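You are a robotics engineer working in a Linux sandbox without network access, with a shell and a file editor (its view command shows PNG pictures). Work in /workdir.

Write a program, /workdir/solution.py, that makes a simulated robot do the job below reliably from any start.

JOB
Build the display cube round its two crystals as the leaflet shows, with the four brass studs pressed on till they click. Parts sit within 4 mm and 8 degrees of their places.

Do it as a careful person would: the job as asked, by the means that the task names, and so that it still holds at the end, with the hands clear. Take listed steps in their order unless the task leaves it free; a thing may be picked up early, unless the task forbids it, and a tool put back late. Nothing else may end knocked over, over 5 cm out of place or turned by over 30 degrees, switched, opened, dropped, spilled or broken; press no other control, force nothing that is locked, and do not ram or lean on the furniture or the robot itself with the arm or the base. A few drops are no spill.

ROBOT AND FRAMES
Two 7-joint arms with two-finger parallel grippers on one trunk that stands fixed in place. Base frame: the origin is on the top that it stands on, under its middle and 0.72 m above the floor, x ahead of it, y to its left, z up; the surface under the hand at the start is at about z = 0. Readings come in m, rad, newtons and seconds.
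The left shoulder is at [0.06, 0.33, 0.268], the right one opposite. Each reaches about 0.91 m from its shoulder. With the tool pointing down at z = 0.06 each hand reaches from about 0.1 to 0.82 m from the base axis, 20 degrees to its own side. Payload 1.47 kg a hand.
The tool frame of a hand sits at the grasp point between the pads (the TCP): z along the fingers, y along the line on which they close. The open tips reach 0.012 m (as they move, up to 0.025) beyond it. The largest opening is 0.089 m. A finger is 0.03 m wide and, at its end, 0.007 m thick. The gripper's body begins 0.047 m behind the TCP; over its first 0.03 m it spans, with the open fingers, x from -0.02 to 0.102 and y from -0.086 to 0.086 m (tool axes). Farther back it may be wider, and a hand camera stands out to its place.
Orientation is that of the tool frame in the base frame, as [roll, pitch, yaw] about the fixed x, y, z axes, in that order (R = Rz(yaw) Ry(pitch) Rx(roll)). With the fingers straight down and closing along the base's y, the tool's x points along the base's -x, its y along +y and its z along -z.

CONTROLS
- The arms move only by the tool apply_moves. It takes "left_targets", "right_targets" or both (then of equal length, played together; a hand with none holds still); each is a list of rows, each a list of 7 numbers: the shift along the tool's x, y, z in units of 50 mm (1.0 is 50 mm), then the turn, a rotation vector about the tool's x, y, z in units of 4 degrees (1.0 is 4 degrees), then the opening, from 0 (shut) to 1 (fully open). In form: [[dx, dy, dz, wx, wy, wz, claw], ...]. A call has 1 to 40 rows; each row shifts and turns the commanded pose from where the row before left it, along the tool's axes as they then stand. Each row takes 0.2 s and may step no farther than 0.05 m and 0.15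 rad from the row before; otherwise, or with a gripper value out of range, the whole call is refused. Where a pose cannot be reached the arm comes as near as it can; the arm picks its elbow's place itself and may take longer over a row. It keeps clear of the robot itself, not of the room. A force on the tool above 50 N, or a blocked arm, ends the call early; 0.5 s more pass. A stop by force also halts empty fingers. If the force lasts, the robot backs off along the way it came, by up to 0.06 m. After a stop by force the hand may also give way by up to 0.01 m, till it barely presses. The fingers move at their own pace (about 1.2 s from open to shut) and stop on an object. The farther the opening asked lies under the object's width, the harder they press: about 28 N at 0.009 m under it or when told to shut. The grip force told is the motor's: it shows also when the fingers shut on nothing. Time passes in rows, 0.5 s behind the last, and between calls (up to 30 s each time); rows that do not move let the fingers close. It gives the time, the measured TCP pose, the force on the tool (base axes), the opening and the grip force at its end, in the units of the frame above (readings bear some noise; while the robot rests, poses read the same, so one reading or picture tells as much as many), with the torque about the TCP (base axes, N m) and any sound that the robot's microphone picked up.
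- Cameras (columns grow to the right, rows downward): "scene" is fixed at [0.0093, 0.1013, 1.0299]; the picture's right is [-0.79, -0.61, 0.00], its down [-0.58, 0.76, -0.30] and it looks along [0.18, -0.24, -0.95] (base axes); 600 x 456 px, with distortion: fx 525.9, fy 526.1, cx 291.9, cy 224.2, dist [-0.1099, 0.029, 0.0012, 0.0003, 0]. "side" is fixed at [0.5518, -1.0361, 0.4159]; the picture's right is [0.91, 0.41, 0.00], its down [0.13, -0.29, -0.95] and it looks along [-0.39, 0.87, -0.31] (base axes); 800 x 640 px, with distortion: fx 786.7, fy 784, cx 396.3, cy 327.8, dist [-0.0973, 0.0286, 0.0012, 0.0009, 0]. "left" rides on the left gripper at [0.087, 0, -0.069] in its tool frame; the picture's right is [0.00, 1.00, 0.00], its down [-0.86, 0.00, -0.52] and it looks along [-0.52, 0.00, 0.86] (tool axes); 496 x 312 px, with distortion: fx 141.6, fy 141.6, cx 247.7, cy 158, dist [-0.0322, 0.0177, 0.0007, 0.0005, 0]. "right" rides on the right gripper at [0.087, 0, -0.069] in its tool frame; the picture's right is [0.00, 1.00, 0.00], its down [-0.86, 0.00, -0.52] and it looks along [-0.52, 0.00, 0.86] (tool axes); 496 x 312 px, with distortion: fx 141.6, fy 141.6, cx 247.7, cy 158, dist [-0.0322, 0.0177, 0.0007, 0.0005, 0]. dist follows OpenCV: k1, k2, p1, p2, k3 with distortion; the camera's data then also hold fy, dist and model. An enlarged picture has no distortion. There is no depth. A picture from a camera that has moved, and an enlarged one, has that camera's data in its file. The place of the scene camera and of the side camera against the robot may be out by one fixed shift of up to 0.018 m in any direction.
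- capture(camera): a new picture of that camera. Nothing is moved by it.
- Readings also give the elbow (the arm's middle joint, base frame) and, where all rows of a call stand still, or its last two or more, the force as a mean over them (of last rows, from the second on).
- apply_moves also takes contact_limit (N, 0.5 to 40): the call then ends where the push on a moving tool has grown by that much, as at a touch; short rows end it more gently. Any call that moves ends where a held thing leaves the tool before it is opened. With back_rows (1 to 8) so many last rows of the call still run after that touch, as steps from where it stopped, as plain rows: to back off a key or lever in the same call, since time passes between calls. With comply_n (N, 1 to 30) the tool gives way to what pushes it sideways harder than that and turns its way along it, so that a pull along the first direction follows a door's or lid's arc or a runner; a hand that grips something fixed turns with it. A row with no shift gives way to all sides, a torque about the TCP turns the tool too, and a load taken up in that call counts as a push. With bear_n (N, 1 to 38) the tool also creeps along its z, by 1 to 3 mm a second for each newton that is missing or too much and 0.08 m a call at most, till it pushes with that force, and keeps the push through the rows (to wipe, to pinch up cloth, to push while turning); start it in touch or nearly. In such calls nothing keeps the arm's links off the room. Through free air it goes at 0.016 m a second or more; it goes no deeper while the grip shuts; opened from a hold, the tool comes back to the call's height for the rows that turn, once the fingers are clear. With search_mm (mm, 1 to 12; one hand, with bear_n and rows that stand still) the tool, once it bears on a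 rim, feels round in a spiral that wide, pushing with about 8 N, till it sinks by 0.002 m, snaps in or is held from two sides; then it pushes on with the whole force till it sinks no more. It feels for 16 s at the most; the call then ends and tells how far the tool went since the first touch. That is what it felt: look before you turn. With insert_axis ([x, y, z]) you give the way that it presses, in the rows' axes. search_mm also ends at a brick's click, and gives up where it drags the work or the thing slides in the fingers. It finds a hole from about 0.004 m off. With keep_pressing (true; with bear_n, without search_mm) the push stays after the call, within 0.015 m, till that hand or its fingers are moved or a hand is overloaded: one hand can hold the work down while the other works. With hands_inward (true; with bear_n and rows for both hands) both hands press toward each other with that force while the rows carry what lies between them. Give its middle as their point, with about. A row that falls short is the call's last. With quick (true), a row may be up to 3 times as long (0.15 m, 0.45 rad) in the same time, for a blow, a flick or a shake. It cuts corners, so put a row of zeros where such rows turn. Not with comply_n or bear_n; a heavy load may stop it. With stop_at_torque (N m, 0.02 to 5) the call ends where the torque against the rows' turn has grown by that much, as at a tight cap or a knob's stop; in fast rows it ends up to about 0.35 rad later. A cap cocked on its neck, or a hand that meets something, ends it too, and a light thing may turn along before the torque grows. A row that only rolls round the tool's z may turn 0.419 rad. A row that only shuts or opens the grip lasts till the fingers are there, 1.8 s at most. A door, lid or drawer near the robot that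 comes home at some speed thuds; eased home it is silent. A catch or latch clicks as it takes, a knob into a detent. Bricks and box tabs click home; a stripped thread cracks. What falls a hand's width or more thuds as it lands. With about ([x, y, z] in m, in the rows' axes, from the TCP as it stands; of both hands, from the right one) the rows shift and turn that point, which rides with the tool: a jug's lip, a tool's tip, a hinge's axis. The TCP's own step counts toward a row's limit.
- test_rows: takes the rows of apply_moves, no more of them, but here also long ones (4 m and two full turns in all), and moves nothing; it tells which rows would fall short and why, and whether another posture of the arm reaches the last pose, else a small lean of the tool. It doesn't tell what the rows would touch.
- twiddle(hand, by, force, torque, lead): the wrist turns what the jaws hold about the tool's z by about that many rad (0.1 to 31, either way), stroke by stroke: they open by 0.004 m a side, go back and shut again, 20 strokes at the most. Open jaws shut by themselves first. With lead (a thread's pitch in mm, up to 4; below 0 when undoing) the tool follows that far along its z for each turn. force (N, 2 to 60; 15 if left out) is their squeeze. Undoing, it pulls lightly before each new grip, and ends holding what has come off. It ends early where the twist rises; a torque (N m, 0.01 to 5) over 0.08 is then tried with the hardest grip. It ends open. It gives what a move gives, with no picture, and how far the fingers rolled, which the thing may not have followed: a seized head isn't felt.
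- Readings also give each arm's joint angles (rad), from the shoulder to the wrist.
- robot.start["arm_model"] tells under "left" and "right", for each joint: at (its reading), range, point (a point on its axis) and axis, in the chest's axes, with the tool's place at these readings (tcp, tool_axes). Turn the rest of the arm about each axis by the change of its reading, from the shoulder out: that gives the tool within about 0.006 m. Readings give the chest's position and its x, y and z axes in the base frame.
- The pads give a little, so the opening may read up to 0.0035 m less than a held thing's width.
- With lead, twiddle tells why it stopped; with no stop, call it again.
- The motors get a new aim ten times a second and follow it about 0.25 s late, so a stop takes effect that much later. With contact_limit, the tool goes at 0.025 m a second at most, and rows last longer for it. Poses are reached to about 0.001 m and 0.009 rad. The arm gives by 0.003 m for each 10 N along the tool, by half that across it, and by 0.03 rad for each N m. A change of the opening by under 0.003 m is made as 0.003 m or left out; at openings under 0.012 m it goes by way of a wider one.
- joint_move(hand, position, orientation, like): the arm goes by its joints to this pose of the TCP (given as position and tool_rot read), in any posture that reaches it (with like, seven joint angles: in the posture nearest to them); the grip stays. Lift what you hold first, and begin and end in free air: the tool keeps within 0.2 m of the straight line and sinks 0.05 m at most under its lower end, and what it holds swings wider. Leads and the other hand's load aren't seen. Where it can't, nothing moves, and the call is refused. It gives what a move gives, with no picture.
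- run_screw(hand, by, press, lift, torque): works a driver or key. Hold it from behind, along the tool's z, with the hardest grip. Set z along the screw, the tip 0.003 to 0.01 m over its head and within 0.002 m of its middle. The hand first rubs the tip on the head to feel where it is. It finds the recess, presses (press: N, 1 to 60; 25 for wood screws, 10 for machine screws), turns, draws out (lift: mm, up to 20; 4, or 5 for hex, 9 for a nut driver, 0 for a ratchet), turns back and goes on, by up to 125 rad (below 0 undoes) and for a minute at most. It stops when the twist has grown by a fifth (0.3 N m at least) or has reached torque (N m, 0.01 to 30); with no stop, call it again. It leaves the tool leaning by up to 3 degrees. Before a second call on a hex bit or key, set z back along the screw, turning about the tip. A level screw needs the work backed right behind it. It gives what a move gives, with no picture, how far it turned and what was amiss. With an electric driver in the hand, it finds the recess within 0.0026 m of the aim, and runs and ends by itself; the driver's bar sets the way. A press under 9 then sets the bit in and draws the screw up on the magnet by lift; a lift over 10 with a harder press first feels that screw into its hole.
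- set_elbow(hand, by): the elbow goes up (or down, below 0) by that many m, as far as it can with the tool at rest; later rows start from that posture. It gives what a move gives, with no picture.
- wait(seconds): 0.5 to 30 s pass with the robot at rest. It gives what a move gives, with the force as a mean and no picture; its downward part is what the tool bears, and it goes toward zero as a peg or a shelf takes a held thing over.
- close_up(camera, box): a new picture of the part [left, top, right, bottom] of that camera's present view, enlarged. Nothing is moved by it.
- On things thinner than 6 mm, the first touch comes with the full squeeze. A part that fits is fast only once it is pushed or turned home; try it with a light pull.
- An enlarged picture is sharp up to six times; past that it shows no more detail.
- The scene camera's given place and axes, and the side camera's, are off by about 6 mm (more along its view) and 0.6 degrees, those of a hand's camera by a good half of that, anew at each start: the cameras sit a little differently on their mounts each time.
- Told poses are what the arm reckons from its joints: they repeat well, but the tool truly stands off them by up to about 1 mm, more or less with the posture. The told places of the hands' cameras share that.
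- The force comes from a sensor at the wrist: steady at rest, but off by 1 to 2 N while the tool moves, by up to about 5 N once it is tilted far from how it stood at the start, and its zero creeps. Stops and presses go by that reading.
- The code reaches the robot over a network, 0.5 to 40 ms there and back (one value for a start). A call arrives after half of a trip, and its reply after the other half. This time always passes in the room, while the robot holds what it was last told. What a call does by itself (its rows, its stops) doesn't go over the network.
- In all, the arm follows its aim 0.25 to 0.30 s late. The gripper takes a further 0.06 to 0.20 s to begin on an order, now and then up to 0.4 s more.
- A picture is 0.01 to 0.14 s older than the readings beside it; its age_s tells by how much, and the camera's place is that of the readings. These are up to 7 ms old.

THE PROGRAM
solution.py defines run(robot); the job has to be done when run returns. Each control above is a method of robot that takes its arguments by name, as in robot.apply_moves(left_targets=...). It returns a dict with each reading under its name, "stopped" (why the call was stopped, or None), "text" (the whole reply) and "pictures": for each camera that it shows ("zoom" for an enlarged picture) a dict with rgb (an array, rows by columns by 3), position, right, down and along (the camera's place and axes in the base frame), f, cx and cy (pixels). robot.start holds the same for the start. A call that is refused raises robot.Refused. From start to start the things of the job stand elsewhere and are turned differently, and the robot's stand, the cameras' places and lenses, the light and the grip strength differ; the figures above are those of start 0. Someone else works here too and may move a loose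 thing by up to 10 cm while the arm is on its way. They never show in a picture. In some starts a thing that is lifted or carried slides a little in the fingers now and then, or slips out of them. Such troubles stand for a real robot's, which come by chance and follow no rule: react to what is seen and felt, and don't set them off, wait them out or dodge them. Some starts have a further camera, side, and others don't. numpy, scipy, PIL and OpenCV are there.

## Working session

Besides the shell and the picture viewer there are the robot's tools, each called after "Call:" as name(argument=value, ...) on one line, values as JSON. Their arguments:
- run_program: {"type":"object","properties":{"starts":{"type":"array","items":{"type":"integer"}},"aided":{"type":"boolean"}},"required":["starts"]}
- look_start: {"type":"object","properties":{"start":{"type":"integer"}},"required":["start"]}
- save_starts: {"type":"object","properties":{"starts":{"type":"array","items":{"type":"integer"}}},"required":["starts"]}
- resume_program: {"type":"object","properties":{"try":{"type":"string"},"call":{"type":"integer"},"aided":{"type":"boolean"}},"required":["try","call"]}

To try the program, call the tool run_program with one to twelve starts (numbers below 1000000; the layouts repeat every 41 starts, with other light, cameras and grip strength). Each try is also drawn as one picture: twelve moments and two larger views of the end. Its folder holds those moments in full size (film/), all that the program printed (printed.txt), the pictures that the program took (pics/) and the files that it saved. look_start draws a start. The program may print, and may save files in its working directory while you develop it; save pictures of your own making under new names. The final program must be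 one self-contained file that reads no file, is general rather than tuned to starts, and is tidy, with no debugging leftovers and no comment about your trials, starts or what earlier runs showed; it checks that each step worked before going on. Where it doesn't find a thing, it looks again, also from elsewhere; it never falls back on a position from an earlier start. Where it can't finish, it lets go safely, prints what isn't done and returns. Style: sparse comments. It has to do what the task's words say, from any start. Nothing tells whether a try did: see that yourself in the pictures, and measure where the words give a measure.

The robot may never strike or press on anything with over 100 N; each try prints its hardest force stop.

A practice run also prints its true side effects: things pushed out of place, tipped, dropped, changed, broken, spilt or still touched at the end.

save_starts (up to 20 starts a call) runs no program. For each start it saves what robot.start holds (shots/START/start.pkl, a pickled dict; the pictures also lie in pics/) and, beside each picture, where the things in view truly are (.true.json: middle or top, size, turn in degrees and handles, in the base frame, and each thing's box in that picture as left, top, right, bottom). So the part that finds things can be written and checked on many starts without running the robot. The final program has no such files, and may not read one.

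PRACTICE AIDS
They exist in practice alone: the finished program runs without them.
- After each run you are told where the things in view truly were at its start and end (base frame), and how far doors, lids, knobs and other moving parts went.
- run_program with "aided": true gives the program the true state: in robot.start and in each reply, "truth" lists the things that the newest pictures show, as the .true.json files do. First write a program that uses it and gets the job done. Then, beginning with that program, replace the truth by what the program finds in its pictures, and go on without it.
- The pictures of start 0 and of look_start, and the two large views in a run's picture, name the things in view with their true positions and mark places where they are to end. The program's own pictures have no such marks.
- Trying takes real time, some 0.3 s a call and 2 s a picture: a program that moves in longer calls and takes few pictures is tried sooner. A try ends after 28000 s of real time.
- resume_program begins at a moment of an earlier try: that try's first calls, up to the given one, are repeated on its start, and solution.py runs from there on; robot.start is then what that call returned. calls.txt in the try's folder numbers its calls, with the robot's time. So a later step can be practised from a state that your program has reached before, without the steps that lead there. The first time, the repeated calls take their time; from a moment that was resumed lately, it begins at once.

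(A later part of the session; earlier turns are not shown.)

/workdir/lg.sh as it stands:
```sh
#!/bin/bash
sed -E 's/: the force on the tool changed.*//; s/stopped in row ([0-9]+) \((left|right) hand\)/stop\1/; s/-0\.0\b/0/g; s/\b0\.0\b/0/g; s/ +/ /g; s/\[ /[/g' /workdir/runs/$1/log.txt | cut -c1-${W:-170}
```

```bash
cd /workdir; for s in 76 62; do echo "== $s"; W=170 ./lg.sh 029_start$s | grep -v "bear\|^cal\|measure\| at \[\|load\|inspect\|foot\|TRUTH" | grep -v "^mount\|^bias\|^leaflet" | (head -n 22; echo ...; tail -n 22) ; done; wc -l mc1.txt; grep -c NOSHOVE mc1.txt; grep -c shove mc1.txt; grep NOSHOVE mc1.txt | cut -c1-150
```

```text
== 76
outlook left [309.5 -134.9 380.5 | -165.3 0.1 90.1] 8 328 4.3
surveyed le plTRUE[3.3 -4. 0. ] toTRUE[-4. 2.4 0.5] ra miTRUE[-4.1 -1.5 0. ] siTRUE[2.2 -4.3 0.5] siTRUE[2.2 -3.1 0.5] stTRUE[-4.6 -2.9 0. ] sqTRUE[-4.3 -3.2 0.5] clTRUE[
outlook right [305.0 -3.7 375.4 | -165.2 0.2 89.8] 8 195 75.3
reviewed le plTRUE[0.6 -0. 0. ] toTRUE[-0.1 -1.8 0.5] raOLD[-1.2 -0.5 0. ] miTRUE[-0.5 2.1 0. ] siTRUE[-1.2 -0.7 0.5] siTRUE[-1.2 0.6 0.5] stTRUE[0.2 0.9 0. ] sqTRUE[-0.2
pick tall crystal 0 right 0 0.0285 0.016 [] 75.3
 sight tall crystal [412.4 15.3 0 | 0 0 0] off [0.7 2.2 0 | 0 0 0] 0.4 0.45 TRUE[-1.4 0.7 0. ] t0
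LOST the tall crystal is not where it was
 examine tall crystal [(0, 0.49), (86, 0.02), (96, 0.02)] [412.1 16.5 0 | 0 0 0] TRUE[-1.1 -0.5 0. ] t0
pick tall crystal 0 left 0 0.0285 0.016 [] 100.6
 sight tall crystal [412.8 15.9 0 | 0 0 0] off [0.7 -0.6 0 | 0 0 0] 0.4 0.59 TRUE[-1.8 0.1 0. ] t0
 gap 0.0281 [0.1 -0.3 0. ] [-0.3 -0.1 0.1 | -0.3 -0.2 -0.1] None
 grip [0 -0.5 0 | 0 0 0] 0.22 TRUE[-0.2 -0.4 -0. ] t0
 lifted 0.0281 [-0.1 -0.1 -1.3] None
pick squat crystal 0 left 0 0.0375 0.016 [] 151.2
 sight squat crystal [128.8 -64.8 0 | 0 0 0] off [-1.4 0.1 0 | 0 0 0] 0.7 0.76 TRUE[1.2 -0.2 0.5] t0
 gap 0.0363 [0.3 -0.5 0. ] [-0.3 -0.3 0.4 | 0.1 -0.1 0.2] None
 grip [1.0 0.8 0 | 0 0 0] 0.58 TRUE[-0.5 -2.1 0.5] t0
 lifted 0.0363 [0.1 -0.2 -1.2] None
pick mirror 0 left 0 0.005 0.016 [] 185.4
 sight mirror [397.6 209.9 10.0 | 0 0 1.5] off [0.1 0 0 | 0 0 0.3] 0.83 0.95 TRUE[-0.6 2.1 -0. ] t0
 gap 0.005 [0.4 -0.3 -0.1] [0 0.4 0 | 0.1 0.1 0] None
 grip [0.5 0 0 | 0 0 0] 0.76 TRUE[-0.7 2.1 0. ] t0
...
== 62
outlook left [359.4 -60.8 379.6 | -165.5 -0.3 89.9] 8 386 4.0
surveyed le plTRUE[0.3 -0.3 0. ] toTRUE[0.6 -1.9 0.5] ra miTRUE[1.4 0.2 0. ] siTRUE[0.2 1.1 0.5] siTRUE[0.4 0.6 0.5] sqTRUE[0.6 0.5 0.5] stTRUE[1.4 0.1 0. ] stTRUE[1.5 -0
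SWING OFF None [0.8307 0.1407 0.008 1.2907 -0.1093 1.8833 1.7233] [0.916 0.138 -0.093 1.297 -0.099 1.88 1.71 ]
outlook right [357.9 -323.8 379.7 | -165.4 0 179.9] 5 173 82.2
reviewed le plTRUE[0.2 0.2 0. ] toTRUE[-1.8 1. 0.5] raOLD[1.4 1.5 -0. ] miTRUE[2.1 -2.4 -0. ] siTRUE[1.3 2.1 0.5] siTRUE[1.5 1. 0.5] sqTRUE[-0.5 -1. 0.5] stTRUE[0.5 -2. 0
pick tall crystal 0 left 0 0.0285 0.016 [] 82.2
 sight tall crystal [448.6 -194.2 0 | 0 0 0] off [-1.9 0.6 0 | 0 0 0] 0.45 0.85 TRUE[0.4 -0.8 0. ] t0
 gap 0.0283 [0.2 0.6 0.5] [0 0.3 0.3 | 0 0.2 0] None
 grip [0.1 0.5 0 | 0 0 0] 0.22 TRUE[0. -0.1 -0. ] t0
 lifted 0.0279 [0.2 -0.1 -0.6] None
LOST the tall crystal is not where it was
 examine tall crystal [(0, 0), (86, 0.03), (96, 0.04)] [188.5 -147.7 18.0 | 0 0 -92.2] TRUE[24.3 1.4 -1. ] t100
outlook right [277.8 -365.3 380.8 | -165.2 0.2 0.1] 3 5 129.0
 guess 0.27 96 [187.0 -169.8 18.0 | 0 0 88.8] TRUE[-2.2 -2.1 -1. ] t100
 examine tall crystal [(0, 0.02), (86, 0.18), (96, 0.33)] [188.1 -169.5 18.0 | 0 0 89.9] TRUE[-2.5 -0.9 -1. ] t100
...
150 mc1.txt
5
14
7 10 stud 0 [0.234 0.113] rel [-0.013 -0.078] ['NOSHOVE']
15 5 clip 90 [0.199 0.389] rel [ 0.018 -0.108] ['shove l [-15. -37.] tilt 0.65 y.h 0.38 (9+3s)', 'NOSHOVE']
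12 8 clip 90 [0.187 0.066] rel [0.058 0.097] ['NOSHOVE']
13 10 stud 49 [ 0.056 -0.022] rel [ 0.308 -0.097] ['NOSHOVE']
10 6 clip 90 [0.164 0.014] rel [-0.024  0.106] ['NOSHOVE']
```

```bash
cd /workdir && for s in 66 73 77 71; do echo "== $s"; W=170 ./lg.sh 029_start$s | grep -E "LOST|TROUBLE|MISSED|DROPPED|REFUSED|SWING|felt|examine|guess|thud|stood|shove" ; done;  W=170 ./lg.sh 029_start76 | grep -A14 "^pick clip 0 right 1.1" | grep -v "bear\|TRUTH" | head -50
```

```text
== 66
REFUSED it found no way there; nothing moved [-0.592 -0.077 0.986 2.203 -0.185 1.82 1.141] [-0.4621 0.2619 1.5845 2.0806 -0.2816 1.9622 -0.3805]
REFUSED it found no way there; nothing moved [-0.449 0.145 1.531 2.084 -0.232 1.937 -0.475] [-0.2757 0.6034 2.1278 1.9609 -0.3804 2.1023 -1.8994]
SWING OFF None [-0.2757 0.6034 2.1278 1.9609 -0.3804 2.1023 -1.8994] [-0.075 0.815 2.087 1.937 -0.456 2.201 -1.698]
REFUSED it found no way there; nothing moved [1.299 0.321 0.435 2.075 -0.538 0.513 -2.368] [1.3298 0.4701 0.3873 1.9938 -0.5267 0.4028 -2.6086]
SWING OFF None [1.3298 0.4701 0.3873 1.9938 -0.5267 0.4028 -2.6086] [1.29 0.382 0.438 2.044 -0.56 0.478 -2.431]
REFUSED it found no way there; nothing moved [1.29 0.382 0.438 2.044 -0.56 0.478 -2.431] [1.3298 0.4701 0.3873 1.9938 -0.5267 0.4028 -2.6086]
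SWING OFF None [1.3298 0.4701 0.3873 1.9938 -0.5267 0.4028 -2.6086] [1.285 0.382 0.442 2.046 -0.559 0.476 -2.443]
REFUSED it found no way there; nothing moved [1.285 0.382 0.442 2.046 -0.559 0.476 -2.443] [1.3298 0.4701 0.3873 1.9938 -0.5267 0.4028 -2.6086]
SWING OFF None [1.3298 0.4701 0.3873 1.9938 -0.5267 0.4028 -2.6086] [1.285 0.382 0.442 2.046 -0.559 0.476 -2.443]
REFUSED it found no way there; nothing moved [1.285 0.382 0.442 2.046 -0.559 0.476 -2.443] [1.3298 0.4701 0.3873 1.9938 -0.5267 0.4028 -2.6086]
SWING OFF None [1.3298 0.4701 0.3873 1.9938 -0.5267 0.4028 -2.6086] [1.285 0.382 0.442 2.046 -0.559 0.476 -2.443]
TROUBLE the left arm finds no way
LOST the stud is not where it was
TROUBLE the left arm finds no way
TROUBLE the left arm finds no way
 examine stud [(0, 0.81), (49, 0.23), (90, 0.17), (118, 0.1), (180, 0.21)] [-23.0 -269.4 0 | 0 0 0] TRUE[1. -0.6 0. ] t0
REFUSED it found no way there; nothing moved [0.909 0.84 1.213 1.888 -1.358 0.213 0.464] [0.5169 1.1035 1.3507 2.1047 -1.9419 0.8666 1.3112]
SWING OFF None [0.5169 1.1035 1.3507 2.1047 -1.9419 0.8666 1.3112] [0.817 0.627 0.92 2.065 -1.756 0.365 1.443]
REFUSED it found no way there; nothing moved [0.862 0.887 1.372 2.028 -2.007 0.384 1.613] [0.5169 1.1035 1.3507 2.1047 -1.9419 0.8666 1.3112]
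REFUSED it found no way there; nothing moved [0.698 0.974 1.349 2.063 -1.97 0.611 1.475] [0.5169 1.1035 1.3507 2.1047 -1.9419 0.8666 1.3112]
SWING OFF None [0.5169 1.1035 1.3507 2.1047 -1.9419 0.8666 1.3112] [0.595 0.915 1.243 2.094 -1.878 0.67 1.396]
REFUSED it found no way there; nothing moved [0.595 0.915 1.243 2.094 -1.878 0.67 1.396] [0.5169 1.1035 1.3507 2.1047 -1.9419 0.8666 1.3112]
SWING OFF None [0.5169 1.1035 1.3507 2.1047 -1.9419 0.8666 1.3112] [0.595 0.915 1.243 2.094 -1.878 0.67 1.396]
REFUSED it found no way there; nothing moved [0.595 0.915 1.243 2.094 -1.878 0.67 1.396] [0.5169 1.1035 1.3507 2.1047 -1.9419 0.8666 1.3112]
SWING OFF None [0.5169 1.1035 1.3507 2.1047 -1.9419 0.8666 1.3112] [0.595 0.915 1.243 2.094 -1.878 0.67 1.396]
TROUBLE the left arm finds no way
REFUSED it found no way there; nothing moved [0.595 0.915 1.243 2.094 -1.878 0.67 1.396] [0.712 0.8771 1.2075 2.048 -1.7977 0.8607 0.0539]
SWING OFF None [0.712 0.8771 1.2075 2.048 -1.7977 0.8607 0.0539] [0.623 0.894 1.227 2.079 -1.819 0.688 1.121]
REFUSED it found no way there; nothing moved [0.623 0.894 1.227 2.079 -1.819 0.688 1.121] [0.726 0.8666 1.1995 2.0405 -1.7682 0.8697 -0.0836]
SWING OFF None [0.726 0.8666 1.1995 2.0405 -1.7682 0.8697 -0.0836] [0.623 0.894 1.227 2.079 -1.819 0.688 1.122]
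REFUSED it found no way there; nothing moved [0.623 0.894 1.227 2.079 -1.819 0.688 1.122] [0.726 0.8666 1.1995 2.0405 -1.7682 0.8697 -0.0831]
SWING OFF None [0.726 0.8666 1.1995 2.0405 -1.7682 0.8697 -0.0831] [0.623 0.894 1.227 2.079 -1.819 0.688 1.122]
REFUSED it found no way there; nothing moved [0.623 0.894 1.227 2.079 -1.819 0.688 1.122] [0.726 0.8666 1.1995 2.0405 -1.7682 0.8697 -0.0831]
SWING OFF None [0.726 0.8666 1.1995 2.0405 -1.7682 0.8697 -0.0831] [0.623 0.894 1.227 2.079 -1.819 0.688 1.122]
TROUBLE the left arm finds no way
REFUSED it found no way there; nothing moved [0.623 0.894 1.227 2.079 -1.819 0.688 1.122] [0.8852 0.7815 1.1135 2.0682 -1.8735 1.0762 2.0325]
SWING OFF None [0.8852 0.7815 1.1135 2.0682 -1.8735 1.0762 2.0325] [0.623 0.894 1.227 2.079 -1.819 0.688 1.122]
REFUSED it found no way there; nothing moved [0.623 0.894 1.227 2.079 -1.819 0.688 1.122] [0.8852 0.7815 1.1135 2.0682 -1.8735 1.0762 2.0325]
SWING OFF None [0.8852 0.7815 1.1135 2.0682 -1.8735 1.0762 2.0325] [0.623 0.894 1.227 2.079 -1.819 0.688 1.122]
REFUSED it found no way there; nothing moved [0.623 0.894 1.227 2.079 -1.819 0.688 1.122] [0.8852 0.7815 1.1135 2.0682 -1.8735 1.0762 2.0325]
SWING OFF None [0.8852 0.7815 1.1135 2.0682 -1.8735 1.0762 2.0325] [0.623 0.894 1.227 2.079 -1.819 0.688 1.122]
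REFUSED it found no way there; nothing moved [0.623 0.894 1.227 2.079 -1.819 0.688 1.122] [0.8852 0.7815 1.1135 2.0682 -1.8735 1.0762 2.0325]
SWING OFF None [0.8852 0.7815 1.1135 2.0682 -1.8735 1.0762 2.0325] [0.623 0.894 1.227 2.079 -1.819 0.688 1.122]
TROUBLE the left arm finds no way
REFUSED it found no way there; nothing moved [-2.327 0.73 -1.611 2.464 0.576 1.702 2.014] [-2.1852 1.1714 -1.3962 2.5162 0.5887 1.8432 2.2378]
SWING OFF None [-2.1852 1.1714 -1.3962 2.5162 0.5887 1.8432 2.2378] [-2.215 0.991 -1.388 2.532 0.522 1.754 2.346]
REFUSED it found no way there; nothing moved [-2.215 0.991 -1.388 2.532 0.522 1.754 2.346] [-2.1852 1.1714 -1.3962 2.5162 0.5887 1.8432 2.2378]
SWING OFF None [-2.1852 1.1714 -1.3962 2.5162 0.5887 1.8432 2.2378] [-2.215 0.991 -1.389 2.532 0.522 1.754 2.346]
REFUSED it found no way there; nothing moved [-2.215 0.991 -1.389 2.532 0.522 1.754 2.346] [-2.1852 1.1714 -1.3962 2.5162 0.5887 1.8432 2.2378]
SWING OFF None [-2.1852 1.1714 -1.3962 2.5162 0.5887 1.8432 2.2378] [-2.215 0.991 -1.389 2.532 0.522 1.754 2.346]
REFUSED it found no way there; nothing moved [-2.215 0.991 -1.389 2.532 0.522 1.754 2.346] [-2.1852 1.1714 -1.3962 2.5162 0.5887 1.8432 2.2378]
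SWING OFF None [-2.1852 1.1714 -1.3962 2.5162 0.5887 1.8432 2.2378] [-2.215 0.991 -1.389 2.532 0.522 1.754 2.346]
TROUBLE the right arm finds no way
REFUSED it found no way there; nothing moved [-2.215 0.991 -1.389 2.532 0.522 1.754 2.346] [-2.1847 0.928 -1.7519 2.7528 0.6612 1.7009 2.5502]
SWING OFF None [-2.1847 0.928 -1.7519 2.7528 0.6612 1.7009 2.5502] [-2.234 1.004 -1.585 2.648 0.639 1.765 2.423]
REFUSED it found no way there; nothing moved [-2.234 1.004 -1.585 2.648 0.639 1.765 2.423] [-2.1847 0.928 -1.7519 2.7528 0.6612 1.7009 2.5502]
SWING OFF None [-2.1847 0.928 -1.7519 2.7528 0.6612 1.7009 2.5502] [-2.234 1.004 -1.585 2.646 0.639 1.763 2.421]
REFUSED it found no way there; nothing moved [-2.234 1.004 -1.585 2.646 0.639 1.763 2.421] [-2.1847 0.928 -1.7519 2.7528 0.6612 1.7009 2.5502]
SWING OFF None [-2.1847 0.928 -1.7519 2.7528 0.6612 1.7009 2.5502] [-2.234 1.004 -1.585 2.648 0.639 1.763 2.421]
REFUSED it found no way there; nothing moved [-2.234 1.004 -1.585 2.648 0.639 1.763 2.421] [-2.1847 0.928 -1.7519 2.7528 0.6612 1.7009 2.5502]
SWING OFF None [-2.1847 0.928 -1.7519 2.7528 0.6612 1.7009 2.5502] [-2.234 1.004 -1.585 2.648 0.639 1.763 2.421]
TROUBLE the right arm finds no way
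== 73
LOST the plinth is not where it was
== 77
REFUSED it found no way there; nothing moved [1.054 0.4 -1.81 2.241 0.288 1.981 -1.169] [1.1644 -0.0398 -1.1879 2.2931 0.2186 2.074 -1.184 ]
SWING OFF None [1.1644 -0.0398 -1.1879 2.2931 0.2186 2.074 -1.184 ] [1.55 0.298 -1.635 2.274 0.284 2.154 -1.478]
 DROPPED clip [408.6 157.0 88.8 | 180.0 11.5 1.0] stop6: the held thing left the tool; the commanded pose is now the measured one
LOST the clip is not where it was
 examine clip [(0, 0.62), (90, 0.12), (90, 0.23)] [421.4 155.0 0 | 0 0 89.3] TRUE[1. 1.4 -0. ] t0
== 71
 felt [0.02 0.0198] 0.1 TRUE[0.4 -1.7 -0.7] t0
 MISSED 0.17342383792611182 -0.0012
 MISSED 0.13686971444535553 -0.0024
 felt [0.0479 0.0477] 0.2 TRUE[0.5 4.5 0.8] t0
 DROPPED clip [199.9 -278.1 83.2 | 179.8 20.2 77.2] stop6: the held thing left the tool; the commanded pose is now the measured one
LOST the clip is not where it was
 examine clip [(0, 0.43), (90, 0.19), (90, 0.59)] [192.1 -286.5 0 | 0 0 57.0] TRUE[-6.6 -1.8 0. ] t90
SWING OFF None [0.7877 0.4487 0.2595 1.6287 0.3764 0.6134 -1.4233] [0.742 0.457 0.316 1.632 0.339 0.606 -1.403]
 stood [-0.6 0.1 0 | -0.1 -0.2 0.1] [0.8 0.8 0.8] stop17
LOST the clip is not where it was
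 examine clip [(0, 0.2), (90, 0.09), (90, 0.34)] [322.1 -182.5 0 | 0 0 149.5] TRUE[-9.1 -0.1 -0. ] t90
 stood [-1.3 0.4 0.6 | 0.1 0.1 0] [0.4 0.5 0.1] stop18
LOST the clip is not where it was
 examine clip [(0, 0.6), (90, 0.13), (90, 0.12)] [309.9 -175.7 0 | 0 0 -120.0] TRUE[-0.8 2. 0. ] t0
 heard: thud
SWING OFF stopped (left hand): the held thing left the tool; the commanded pose is now the measured one [0.9462 0.3016 0.0155 1.6588 -0.014 1.1809 0.2339] [0.925 0.569 0.
 DROPPED top pane [428.7 -180.1 191.6 | -179.9 -1.0 -55.9] stopped (left hand): the held thing left the tool; the commanded pose is now the measured one
LOST the top pane is not where it was
LOST the stud is not where it was
 examine stud [(0, 0), (49, 0), (90, 0), (118, 0), (180, 0)] [386.9 -93.7 0 | 0 0 120.0] OLD[12.9 10.9 0. ] t1
 guess 0.44 90 [372.4 4.0 0 | 0 0 79.2] TRUE[-0.7 -1.8 0. ] t0
 examine stud [(0, 0.76), (49, 0.23), (90, 0.21), (118, 0.21), (180, 0.26)] [372.2 2.7 0 | 0 0 79.2] TRUE[0.7 -1.7 0. ] t0
```

```bash
cd /workdir && ls && wc -l src/*.py && cat lg.sh && ls -d 029* tries/029* 2>/dev/null
```

```text
big.py
big2.py
build.sh
carve.pkl
dev.py
ed.py
ex.py
ex2.py
ex3.py
fb.py
fr.py
hp.py
ld.py
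ld2.py
lg.sh
lib.py
mc.py
mc1.txt
meas.py
mos.py
off.py
off2.py
pics
pr.py
pr2.py
pr3.py
pr4.py
pr5.py
rf.py
runs
sh1.py
sh2.py
shots
slides.py
sm.py
sm2.py
solution.py
src
src_bak1
start0
v1.py
why.py
   200 src/a_kin.py
   236 src/b_plan.py
   156 src/c_arm.py
   276 src/d_view.py
    34 src/dbg.py
   168 src/e_parts.py
   216 src/f_world.py
   179 src/g_see.py
   101 src/h_move.py
   298 src/hh_find.py
   496 src/i_job.py
    33 src/old_stub.py
    49 src/t1.py
    18 src/t2.py
    44 src/t3.py
    21 src/t4.py
     7 src/t5.py
    16 src/t6.py
    29 src/t7.py
    29 src/t8.py
    34 src/t9.py
    25 src/thead.py
  2665 total
#!/bin/bash
sed -E 's/: the force on the tool changed.*//; s/stopped in row ([0-9]+) \((left|right) hand\)/stop\1/; s/-0\.0\b/0/g; s/\b0\.0\b/0/g; s/ +/ /g; s/\[ /[/g' /workdir/runs/$1/log.txt | cut -c1-${W:-170}
```

```bash
cd /workdir && cat src/a_kin.py src/b_plan.py src/c_arm.py
```

```text
"""Builds the display cube: crystals, mirror, side panes, clips, top pane, studs."""
from collections import namedtuple
from itertools import product
from copy import copy

import cv2
import numpy as np
from scipy.optimize import least_squares
from scipy.spatial.transform import Rotation

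# ---------------------------------------------------------------- geometry

HANDS = ("left", "right")
UP = np.array([0.0, 0.0, 1.0])


class Trouble(Exception):
    """A step that could not be done as planned."""


class NoWay(Trouble):
    """An arm can't get to where it was sent."""


class Stuck(Trouble):
    """A part can't be put in its place as it is held."""


class OutOfReach(Trouble):
    def __init__(self, part):
        super().__init__(f"no hand can take the {part.kind.name}")
        self.part = part


class Lost(Trouble):
    """A thing is not where it was last seen."""

    def __init__(self, part):
        super().__init__(f"the {part.kind.name} is not where it was")
        self.part = part


def vec(*v):
    return np.array(v, float)


def norm(v):
    return np.linalg.norm(v, axis=-1)


def rot(v):
    return Rotation.from_rotvec(v).as_matrix()


def rotvec(R):
    return Rotation.from_matrix(R).as_rotvec()


def rz(a):
    return rot([0, 0, a])


def wrap(a, period=2 * np.pi):
    return (a + period / 2) % period - period / 2


def frame(p=(0, 0, 0), R=None):
    T = np.eye(4)
    T[:3, 3] = p
    if R is not None:
        T[:3, :3] = R
    return T


def flat(x, y, yaw=0.0, z=0.0):
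    return frame((x, y, z), rz(yaw))


def inv(T):
    return frame(-T[:3, :3].T @ T[:3, 3], T[:3, :3].T)


def put(T, points):
    return np.asarray(points, float) @ T[:3, :3].T + T[:3, 3]


def moved(T, d):
    return frame(T[:3, 3] + d, T[:3, :3])


def round_about(points, margin):
    return np.vstack([points + d for d in margin * np.vstack([np.eye(3)[:2], -np.eye(3)[:2]])])


def nudge(x):
    return frame(x[:3], rot(x[3:6]))


def yaw_of(T):
    return np.arctan2(T[1, 0], T[0, 0])


def lean_of(T):
    return np.arccos(np.clip(T[2, 2], -1, 1))


def down(yaw, tilt=0.0):
    """Fingers down, camera looking toward yaw; a tilt above 0 raises the camera and turns it downward."""
    return rz(yaw) @ np.diag([-1.0, 1.0, -1.0]) @ rot([0, tilt, 0])


# ---------------------------------------------------------------- arm model

# The right arm with all joints at zero, from its shoulder; the left arm is its mirror image.
JOINT_AT = vec([0, 0, 0], [0, 0, 0], [0, 0, .293], [.0525, 0, .293], [-.025, 0, .6355], [-.025, 0, .6355],
               [-.101, 0, .7325])
TOOL_ZERO = frame((-.101, 0, .8823), np.diag([-1.0, -1.0, 1.0]))
LINK_BALLS = vec(  # link, x, y, z, radius
    [1, 0, 0, -.08, .049], [1, 0, -.005, 0, .055],
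    [2, 0, .07, 0, .053], [2, 0, .07, .057, .051], [2, 0, .07, .115, .053], [2, 0, .01, .11, .05],
    [2, 0, 0, .17, .047],
    [3, .008, .005, .235, .047], [3, .05, .022, .293, .053],
    [4, .05, -.06, .293, .053], [4, .012, -.06, .337, .049], [4, -.022, -.06, .378, .052],
    [4, -.025, 0, .38, .048], [4, -.025, 0, .43, .045],
    [5, -.025, 0, .477, .046], [5, -.025, -.04, .525, .042], [5, -.025, -.055, .578, .04],
    [5, -.025, -.052, .635, .046],
    [6, -.025, .012, .635, .05], [6, -.065, .01, .635, .048], [6, -.101, 0, .632, .05],
    [6, -.101, 0, .69, .046], [6, -.158, 0, .62, .024])
LINK = LINK_BALLS[:, 0].astype(int)


class Kinematics:
    def __init__(self, hand, start):
        model = start["arm_model"][hand]
        self.shoulder = np.round(vec(*model["point"][0]) + start["chest position"], 3)
        self.mirror = vec(1, -1 if hand == "left" else 1, 1)
        self.low, self.high = np.array(model["range"]).T
        self.low[1] = -1.06  # the upper arm doesn't lean far back

    def chain(self, q):
        """Turn and shift of every link for many postures, in the unmirrored shoulder frame."""
        n = len(q)
        R, t = np.tile(np.eye(3), (n, 1, 1)), np.zeros((n, 3))
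        Rs, ts = [R], [t]
        cos, sin = np.cos(q), np.sin(q)
        for j in range(7):
            a, b = (2, 0) if j % 2 else (0, 1)
            new = R.copy()
            c, s = cos[:, j, None], sin[:, j, None]
            new[:, :, a] = c * R[:, :, a] + s * R[:, :, b]
            new[:, :, b] = c * R[:, :, b] - s * R[:, :, a]
            t = t + (R - new) @ JOINT_AT[j]
            R = new
            Rs.append(R)
            ts.append(t)
        return np.stack(Rs, 1), np.stack(ts, 1)

    def tools(self, R, t):
        m = self.mirror
        T = np.tile(np.eye(4), (len(R), 1, 1))
        T[:, :3, :3] = (R[:, 7] @ TOOL_ZERO[:3, :3]) * np.outer(m, m)
        T[:, :3, 3] = (R[:, 7] @ TOOL_ZERO[:3, 3] + t[:, 7]) * m + self.shoulder
        return T

    def fk(self, q):
        T = self.tools(*self.chain(np.atleast_2d(q)))
        return T if np.ndim(q) > 1 else T[0]

    def balls(self, q):
        R, t = self.chain(np.atleast_2d(q))
        c = np.einsum("nkij,kj->nki", R[:, LINK], LINK_BALLS[:, 1:4]) + t[:, LINK]
        return c * self.mirror + self.shoulder, self.tools(R, t)

    def ik(self, goals, seeds, steps=40, slack=0.06):
        """Damped least squares from each seed to its goal; gives the postures and which arrived."""
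        m = self.mirror
        q = np.array(seeds, float).reshape(-1, 7)
        goals = np.broadcast_to(goals, (len(q), 4, 4))
        gR = goals[:, :3, :3] * np.outer(m, m) @ TOOL_ZERO[:3, :3]
        gp = (goals[:, :3, 3] - self.shoulder) * m
        done = np.zeros(len(q), bool)
        for _ in range(steps):
            k = np.flatnonzero(~done)
            R, t = self.chain(q[k])
            p = R[:, 7] @ TOOL_ZERO[:3, 3] + t[:, 7]
            e = np.hstack([gp[k] - p, .3 * rotvec(gR[k] @ R[:, 7].transpose(0, 2, 1))])
            size = norm(e)
            done[k] = size < 5e-5
            if done.all():
                break
            axes = np.stack([R[:, j, :, 1 if j % 2 else 2] for j in range(7)], 1)
            at = np.einsum("nkij,kj->nki", R[:, :7], JOINT_AT) + t[:, :7]
            J = np.concatenate([np.cross(axes, p[:, None] - at), .3 * axes], 2)
            pull = np.einsum("nji,ni->nj", J, e)
            J[((q[k] <= self.low + slack) & (pull < 0)) | ((q[k] >= self.high - slack) & (pull > 0))] = 0
            H = J.transpose(0, 2, 1) @ J + (1e-5 + .1 * size ** 2)[:, None, None] * np.eye(6)
            dq = (J @ np.linalg.solve(H, e[..., None]))[..., 0]
            dq *= np.minimum(1, .6 / (np.abs(dq).max(1) + 1e-9))[:, None]
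            q[k] = np.clip(q[k] + dq, self.low + slack, self.high - slack)
        return q, done


def tip_of(gap):
    """How far the finger tips reach past the TCP."""
    return np.sqrt(.055 ** 2 - (gap / 2 - .009) ** 2) - .030


def fingertip(R):
    """The lowest place on the shut fingers' ends, in the frame of a tool that is turned by R."""
    return vec(-.0135 * np.sign(R[2, 0]) * (abs(R[2, 0]) > .1), 0, tip_of(0))


def hand_balls(gap):
    tip, half = tip_of(gap), gap / 2
    wide = gap / MAX_GAP
    elbow = vec(.046 + .031 * wide, -.047 - .025 * wide ** 2)
    balls = [[.086, 0, -.079, .021], [.058, 0, -.102, .012], [-.04, 0, -.103, .026], [0, 0, -.15, .043]]
    for s in (-1, 1):
        balls += [[x, s * (half + .0035), tip - .0038, .0038] for x in (-.012, -.004, .004, .012)]
        balls += [[x, s * (half + .0085), tip - z, .0085] for x in (-.007, .007) for z in (.016, .03, .044)]
        balls += [[0, s * elbow[0], elbow[1], .013],
                  [0, s * (elbow[0] + half + .012) / 2, (elbow[1] + tip - .047) / 2, .013],
                  [0, s * .017, -.112, .04], [.008, s * .025, -.07, .028], [-.008, s * .025, -.07, .028]]
    return vec(*balls)


def block(T, centre, size, round_=0.0):
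    """An obstacle: a box with its upright edges rounded."""
    return inv(T @ frame(centre)), vec(*size) / 2, round_


def drum(T, z0, z1, radius):
    return block(T, (0, 0, (z0 + z1) / 2), (2 * radius, 2 * radius, z1 - z0), radius)


def distance(obstacle, points):
    back, half, r = obstacle
    d = np.abs(put(back, points)) - half
    x, y = d[..., 0] + r, d[..., 1] + r
    side = np.hypot(np.maximum(x, 0), np.maximum(y, 0)) + np.minimum(np.maximum(x, y), 0) - r
    z = d[..., 2]
    return np.hypot(np.maximum(side, 0), np.maximum(z, 0)) + np.minimum(np.maximum(side, z), 0)


def stand_blocks(shoulders):
    blocks = [drum(frame(), 0, .047, .049), drum(frame(), 0, .09, .04),
              block(frame(), (-.008, 0, .1), (.17, .054, .026), .005),
              drum(frame((.006, 0, .1), rot([0, -.22, 0])), 0, .8, .023),
              block(frame(), (-.13, 0, .8), (.16, .2, .16))]
    for x, y, _ in shoulders:
        blocks += [drum(flat(x, y), 0, .17, .048), drum(flat(x, y), 0, .013, .064),
                   block(flat(x, y), (-.06, 0, .03), (.07, .055, .04))]
    return blocks


def guard_balls(shoulders):
    """The zones round the arms' feet that the robot itself won't let a hand into."""
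    return np.vstack([vec([.017, 0, .06, .07], [.009, 0, .13, .061], [.005, 0, .16, .061], [.003, 0, .19, .064])
                      + [x, y, 0, 0] for x, y, _ in shoulders])


# ---------------------------------------------------------------- motion

MAX_GAP = .0888
JOINT_MARGIN = .16


class Space:
    """What one arm has to keep clear of, at one moment."""

    def __init__(self, arm, things, gap=None, load=None, margin=.004, other=None, alone=False):
        self.kin, self.things, self.margin = arm.kin, things, margin
        self.stand, self.guard, self.shunned = arm.stand, arm.guard, arm.shunned
        self.hand = hand_balls(arm.gap if gap is None else gap)
        self.fingers = len(self.hand)
        if load is not None:
            self.hand = np.vstack([self.hand, load])
        self.other = vec([0, 0, 9, 0]) if alone else arm.other.body(other)

    def hand_points(self, T):
        return np.einsum("nij,kj->nki", T[:, :3, :3], self.hand[:, :3]) + T[:, None, :3, 3]

    @staticmethod
    def apart(points, radii, blocks):
        room = np.full(len(points), 1.0)
        low, high = points.min((0, 1)), points.max((0, 1))
        for b in blocks:
            if distance(b, (low + high) / 2) < norm(high - low) / 2 + .12:
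                room = np.minimum(room, (distance(b, points) - radii).min(1))
        return room

    def hand_room(self, T):
        """Clearance of the gripper and its load beyond the margin; below 0 is too close."""
        points, r = self.hand_points(T), self.hand[:, 3]
        spare = np.where(r > .01, .004, 0) + self.margin
        floor = (points[..., 2] - r - np.where(r > .01, .008, 0))[:, :self.fingers].min(1)
        if self.margin > .005:
            floor = np.minimum(floor, (points[..., 2] - r).min(1) - self.margin)
        guarded = norm(points[:, :self.fingers, None] - self.guard[:, :3]) - self.guard[:, 3] - r[:self.fingers, None]
        return np.minimum.reduce([self.apart(points, r + spare, self.things),
                                  self.apart(points, r + spare + .001, self.stand),
                                  guarded.min((1, 2)) - min(self.margin, .006) + .0015,
                                  np.where(floor > 0, 1, floor)])

    def room(self, q):
        q = np.atleast_2d(q)
        links, T = self.kin.balls(q)
        r = LINK_BALLS[:, 4]
        big = self.hand[:, 3] > .008
        moving = np.concatenate([links, self.hand_points(T)[:, big]], 1)
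        size = np.r_[r, self.hand[big, 3]]
        index = np.r_[LINK, np.full(big.sum(), 7)]
        arm = LINK >= 2
        rooms = [self.hand_room(T), links[:, arm, 2].min(1) - .08,
                 self.apart(links[:, arm], r[arm] + .012, self.things),
                 self.apart(links[:, arm], r[arm] + .008, self.stand),
                 (norm(moving[:, :, None] - self.other[:, :3]) - size[:, None] - self.other[:, 3]).min((1, 2)) - .024]
        for near, far in ((LINK <= 2, index >= 5), (LINK == 1, index == 4), ((LINK == 3) | (LINK == 4), index == 7)):
            gaps = norm(links[:, near, None] - moving[:, None, far]) - r[near, None] - size[far]
            rooms.append(gaps.min((1, 2)) - .021)
        return np.minimum.reduce(rooms)

    def postures(self, goals, now):
        """For each goal, clear postures that reach it: (goal's index, posture, cost), cheapest first."""
        if not len(goals):
            return []
        kin = self.kin
        seeds, owner = [], []
        for i, T in enumerate(goals):
            x, y, _ = (put(T, [0, 0, -.24]) - kin.shoulder) * kin.mirror
            heading, reach = np.arctan2(y, x), np.hypot(x, y)
            lean, bend = np.interp(reach, [.1, .4, .7], [-.6, .1, 1.1]), np.interp(reach, [.1, .4, .7], [2.8, 2.1, .7])
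            trials = [[heading - s, lean, s, bend, 0, 1.2, 0] for s in (0, .7, -.7)]
            trials += [[heading - s * .6, .9, s * 1.7, bend, -s * .9, 1.5, 0] for s in (1, -1)]
            seeds += trials + [now]
            owner += [i] * (len(trials) + 1)
        seeds, owner = np.array(seeds), np.array(owner)
        goals = np.array(goals)[owner]
        seeds[:, 0] = np.clip(wrap(seeds[:, 0]), -2.8, 2.8)
        rel = kin.fk(seeds)[:, :3, :3].transpose(0, 2, 1) @ goals[:, :3, :3]
        roll = np.arctan2(rel[:, 1, 0] - rel[:, 0, 1], rel[:, 0, 0] + rel[:, 1, 1])
        seeds[:, 6] = np.clip(wrap(seeds[:, 6] + roll * kin.mirror[1]), -2.8, 2.8)
        q, ok = kin.ik(goals, seeds, slack=JOINT_MARGIN)
        ok &= (q[:, 3] > .5) & (q[:, 3] < 2.8) & (np.abs(q[:, 4]) < 2.2) & (np.abs(q[:, 2]) < 2.4) & (np.abs(q[:, 5]) > .15)
        for posture in self.shunned:
            ok &= np.abs(q - posture).max(1) > .3
        q, owner = q[ok], owner[ok]
        if not len(q):
            return []
        room = self.room(q)
        edge = np.minimum(q - kin.low, kin.high - q).min(1)
        cost = (.06 * np.abs(q - now) @ vec(1, 1, 1, 1, .6, .6, .4) + .15 * np.abs(q[:, 2]) + .1 * np.abs(q[:, 4])
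                + 25 * np.maximum(.025 - room, 0) + 2 * np.maximum(.4 - edge, 0) + np.maximum(.9 - q[:, 3], 0))
        return [(owner[k], q[k], cost[k]) for k in np.argsort(cost) if room[k] > 0]

    def slide(self, q, goal):
        """The posture after a straight move to goal, or None if that isn't clear."""
        start = self.kin.fk(q)
        steps = int(max(norm(goal[:3, 3] - start[:3, 3]) / .015, norm(turn_between(start, goal)) / .1)) + 1
        path = []
        for k in range(1, steps + 1):
            new, ok = self.kin.ik(between(start, goal, k / steps), q, steps=12, slack=0)
            if not ok[0] or np.abs(new[0] - q).max() > .3:
                return None
            q = new[0]
            path.append(q)
        path = np.array(path)
        edge = np.minimum(path - self.kin.low, self.kin.high - path).min()
        return q if edge > JOINT_MARGIN - .05 and q[3] > .4 and self.room(path).min() > 0 else None

    def route(self, start, goal, rng):
        """Clear joint-space waypoints from start to goal, or None."""
        ends = np.minimum(self.room([start, goal]), 0) - .0005
        lowest = min(self.kin.fk([start, goal])[:, 2, 3].min() - .015, .2)

        def clear(a, b):
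            n = int(np.abs(b - a) @ vec(.7, .7, .4, .5, .25, .3, .1) / .02) + 2
            q = np.linspace(a, b, n)
            need = np.minimum(np.where(norm(q - start) < .5, ends[0], 0), np.where(norm(q - goal) < .5, ends[1], 0))
            T = self.kin.fk(q)
            if T[:, 2, 2].max() > .3 or T[:, 2, 3].min() < lowest:
                return False
            return all((self.room(q[k::4]) >= need[k::4]).all() for k in range(min(4, n)))

        def shorten(path):
            out = [path[0]]
            while len(path) > 1:
                k = next(k for k in range(len(path) - 1, 0, -1) if k == 1 or clear(path[0], path[k]))
                out.append(path[k])
                path = path[k:]
            return out

        def raised(q, dz):
            up, ok = self.kin.ik(moved(self.kin.fk(q), dz * UP), q, slack=JOINT_MARGIN)
            return up[0] if ok[0] else q

        if clear(start, goal):
            return [start, goal]
        for height in (.12, .18, .24, .32):
            path = [start, *(raised(q, max(height - self.kin.fk(q)[2, 3], 0)) for q in (start, goal)), goal]
            if all(clear(a, b) for a, b in zip(path, path[1:])):
                return shorten(path)
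        trees = [([start], [-1]), ([goal], [-1])]
        low = np.maximum(np.minimum(start, goal) - .9, self.kin.low + JOINT_MARGIN)
        high = np.minimum(np.maximum(start, goal) + .9, self.kin.high - JOINT_MARGIN)

        def grow(tree, target, reach):
            k = int(np.argmin(norm(np.array(tree[0]) - target)))
            d = target - tree[0][k]
            new = tree[0][k] + d * min(1, reach / (norm(d) + 1e-9))
            if self.room(new)[0] <= 0 or not clear(tree[0][k], new):
                return False
            tree[0].append(new)
            tree[1].append(k)
            return True

        def trace(tree):
            k, path = len(tree[0]) - 1, []
            while k >= 0:
                path.append(tree[0][k])
                k = tree[1][k]
            return path

        for n in range(700):
            a, b = trees[n % 2], trees[1 - n % 2]
            if grow(a, rng.uniform(low, high), rng.choice([.3, .6, 1.2])) and grow(b, a[0][-1], 99):
                return shorten(trace(trees[0])[::-1] + trace(trees[1])[1:])
        return None


def turn_between(A, B):
    return rotvec(A[:3, :3].T @ B[:3, :3])


def between(A, B, t):
    return frame(A[:3, 3] + t * (B[:3, 3] - A[:3, 3]), A[:3, :3] @ rot(t * turn_between(A, B)))


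JOINT_STIFFNESS = 950.0
TOOL_GIVE = vec(.00015, .00015, .0003)


class Arm:
    def __init__(self, robot, name):
        self.robot, self.name = robot, name
        self.kin = Kinematics(name, robot.start)
        self.other = self.stand = self.guard = self.load = None
        self.mount, self.bias = np.zeros(6), np.zeros(3)
        self.shunned, self.barred, self.heard = [], [], ""  # postures and grips that have failed
        self.read(robot.start)
        self.aim = self.T
        self.claw = self.gap / MAX_GAP
        self.lens = robot.start["pictures"][name]
        self.eye = inv(self.T) @ View(self.lens).T

    def read(self, reply):
        def get(key):
            return np.array(reply[f"{self.name}_{key}"], float)

        self.T = frame(get("position") - self.bias, Rotation.from_euler("xyz", get("tool_rot")).as_matrix())
        self.q, self.force, self.gap = get("joint angles"), get("force"), float(get("finger_gap"))
        self.torque, self.reply = get("ft_torque"), reply
        return self.listen(reply)

    def listen(self, reply):
        self.heard += "".join(line for line in reply["text"].lower().splitlines() if line.startswith("heard"))
        [log("   ", line) for line in reply["text"].splitlines() if line.startswith("heard")]  # DEBUG
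        return reply

    def twist_about(self, point):
        return self.torque + np.cross(self.T[:3, 3] - point, self.force)

    def stands(self, posture):
        return norm(np.diff(self.kin.balls([self.q, posture])[0][:, LINK > 2], axis=0)).max() < .05

    def body(self, q=None):
        """The arm and its gripper as balls: x, y, z, radius."""
        centres, T = self.kin.balls(self.q if q is None else q)
        grip = hand_balls(self.gap)
        return np.vstack([np.c_[centres[0], LINK_BALLS[:, 4]],
                          np.c_[put(T[0], grip[:, :3]), grip[:, 3]][grip[:, 3] > .008]])

    def rows(self, rows, **options):
        return self.read(self.robot.apply_moves(**{self.name + "_targets": rows}, **options))

    def steer(self, goal, step, rest=0, **options):
        start = self.aim
        n = int(max(norm(goal[:3, 3] - start[:3, 3]) / step, norm(turn_between(start, goal)) / .1)) + 1
        n = min(n, 40 - rest)
        poses = [between(start, goal, k / n) for k in range(n + 1)] + [goal] * rest
        rows = [[*((inv(a) @ b)[:3, 3] / .05), *(turn_between(a, b) / np.radians(4)), self.claw]
                for a, b in zip(poses, poses[1:])]
        self.aim = self.unloaded(self.T, self.force) if self.rows(rows, **options)["stopped"] else goal

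    def glide(self, goal, step=.02, **options):
        """A straight move; tells whether it ran to its end."""
        self.steer(goal, step, **options)
        return self.arrived(goal)

    def settle(self, goal):
        """A short move in free air that makes good what it misses its goal by."""
        if self.glide(goal, step=.006) and norm((self.T - goal)[:2, 3]) < .0009:
            return
        self.aim = self.T
        self.glide(goal, step=.006)

    def arrived(self, goal):
        there = norm(self.T[:3, 3] - goal[:3, 3]) < .002 + .0004 * norm(self.force)
        there = there and norm(turn_between(self.T, goal)) < .03 and not self.reply["stopped"]
        self.aim = goal if there else self.T
        return there

    def swing(self, path, space):
        """Follows joint-space waypoints in pieces short enough to be nearly straight; tells whether it arrived."""
        for a, b in zip(path, path[1:]):
            for n in range(1, 12):
                q = np.linspace(a, b, 2 * n + 1)
                p = self.kin.fk(q)[:, :3, 3]
                bulge = norm(p[1::2] - (p[:-1:2] + p[2::2]) / 2).max()
                if bulge < .025 and (np.abs(b - a) < n * vec(1, 1, 1, 1, 1, 1, 2.2)).all():
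                    break
            if not all(self.take_posture(posture, space) for posture in q[2::2]):
                return False
        return True

    def take_posture(self, posture, space, halvings=2):
        goal = self.kin.fk(posture)
        try:
            self.read(self.robot.joint_move(
                hand=self.name, position=goal[:3, 3].tolist(), like=posture.tolist(),
                orientation=Rotation.from_matrix(goal[:3, :3]).as_euler("xyz").tolist()))
        except self.robot.Refused as refusal:
            log("REFUSED", refusal, self.q, posture)  # DEBUG
            if space.slide(self.q, goal) is None:
                halves = ((self.q + posture) / 2, posture)
                return halvings > 0 and all(self.take_posture(q, space, halvings - 1) for q in halves)
            self.glide(moved(goal, -self.bias))
        log("SWING OFF", self.reply["stopped"], posture, self.q) if not (self.arrived(moved(goal, -self.bias)) and self.stands(posture)) else 0  # DEBUG
        return self.arrived(moved(goal, -self.bias)) and self.stands(posture)

    def grip(self, gap):
        self.claw = float(np.clip(gap / MAX_GAP, 0, 1))
        if self.rows([[0] * 6 + [self.claw]] * 2)["stopped"]:
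            self.aim = self.T

    def unloaded(self, T, force):
        """The aim at which the springy arm stands at T while it bears this force."""
        poses = self.kin.fk(self.q + np.vstack([np.zeros(7), 1e-4 * np.eye(7)]))
        J = np.hstack([poses[1:, :3, 3] - poses[0, :3, 3], rotvec(poses[1:, :3, :3] @ poses[0, :3, :3].T)]) / 1e-4
        give = J.T @ J[:, :3] @ force / JOINT_STIFFNESS
        give[:3] += T[:3, :3] @ (TOOL_GIVE * (force @ T[:3, :3]))
        return frame(T[:3, 3] - give[:3], rot(-give[3:]) @ T[:3, :3])

    def press(self, pose, force):
        """Bears straight down with about this force, over pose and at the height that the hand has reached."""
        self.steer(self.unloaded(moved(pose, (self.T[2, 3] - pose[2, 3]) * UP), force * UP), .002, 2)

    def bear_down(self, pose, force, unburdened):
        """Presses till the hand sinks no farther, and gives way a little to what pushes it sideways."""
        aside = np.zeros(3)
        for _ in range(24):
            height = self.T[2, 3]
            self.press(moved(pose, aside), force)
            push = (self.force - unburdened) * [1, 1, 0]
            log("    bear", np.round((self.T[:3, 3] - pose[:3, 3]) * 1e3, 1), np.round(self.force - unburdened, 1))  # DEBUG
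            if norm(push) > 1 and norm(aside) < .002:
                aside += min(.0003 * norm(push), .0007) * unit(push)
            elif height - self.T[2, 3] < .0005:
                break
        return moved(pose, aside)

    def feel_in(self, force):
        self.rows([[0] * 6 + [self.claw]] * 8, bear_n=force, insert_axis=(-self.T[2, :3]).tolist(), search_mm=3)
        self.aim = self.unloaded(self.T, self.force)

    def holding(self):
        return -.004 < self.gap - self.load.way.grip.width < .003 and self.gap > .0015

    def view(self, box=None):
        if box is None:
            return View(self.listen(self.robot.capture(camera=self.name))["pictures"][self.name], self)
        return View(self.listen(self.robot.close_up(camera=self.name, box=box))["pictures"]["zoom"], self)

    def camera_at(self, T):
        """What the camera would see with the tool at T, without a picture."""
        view = View(self.lens, self)
        view.told, view.tool = T @ self.eye, T
        return view

    def zoom(self, points):
        """An enlarged picture that holds all the points."""
        return self.view(self.camera_at(self.T).box_round(points))
```

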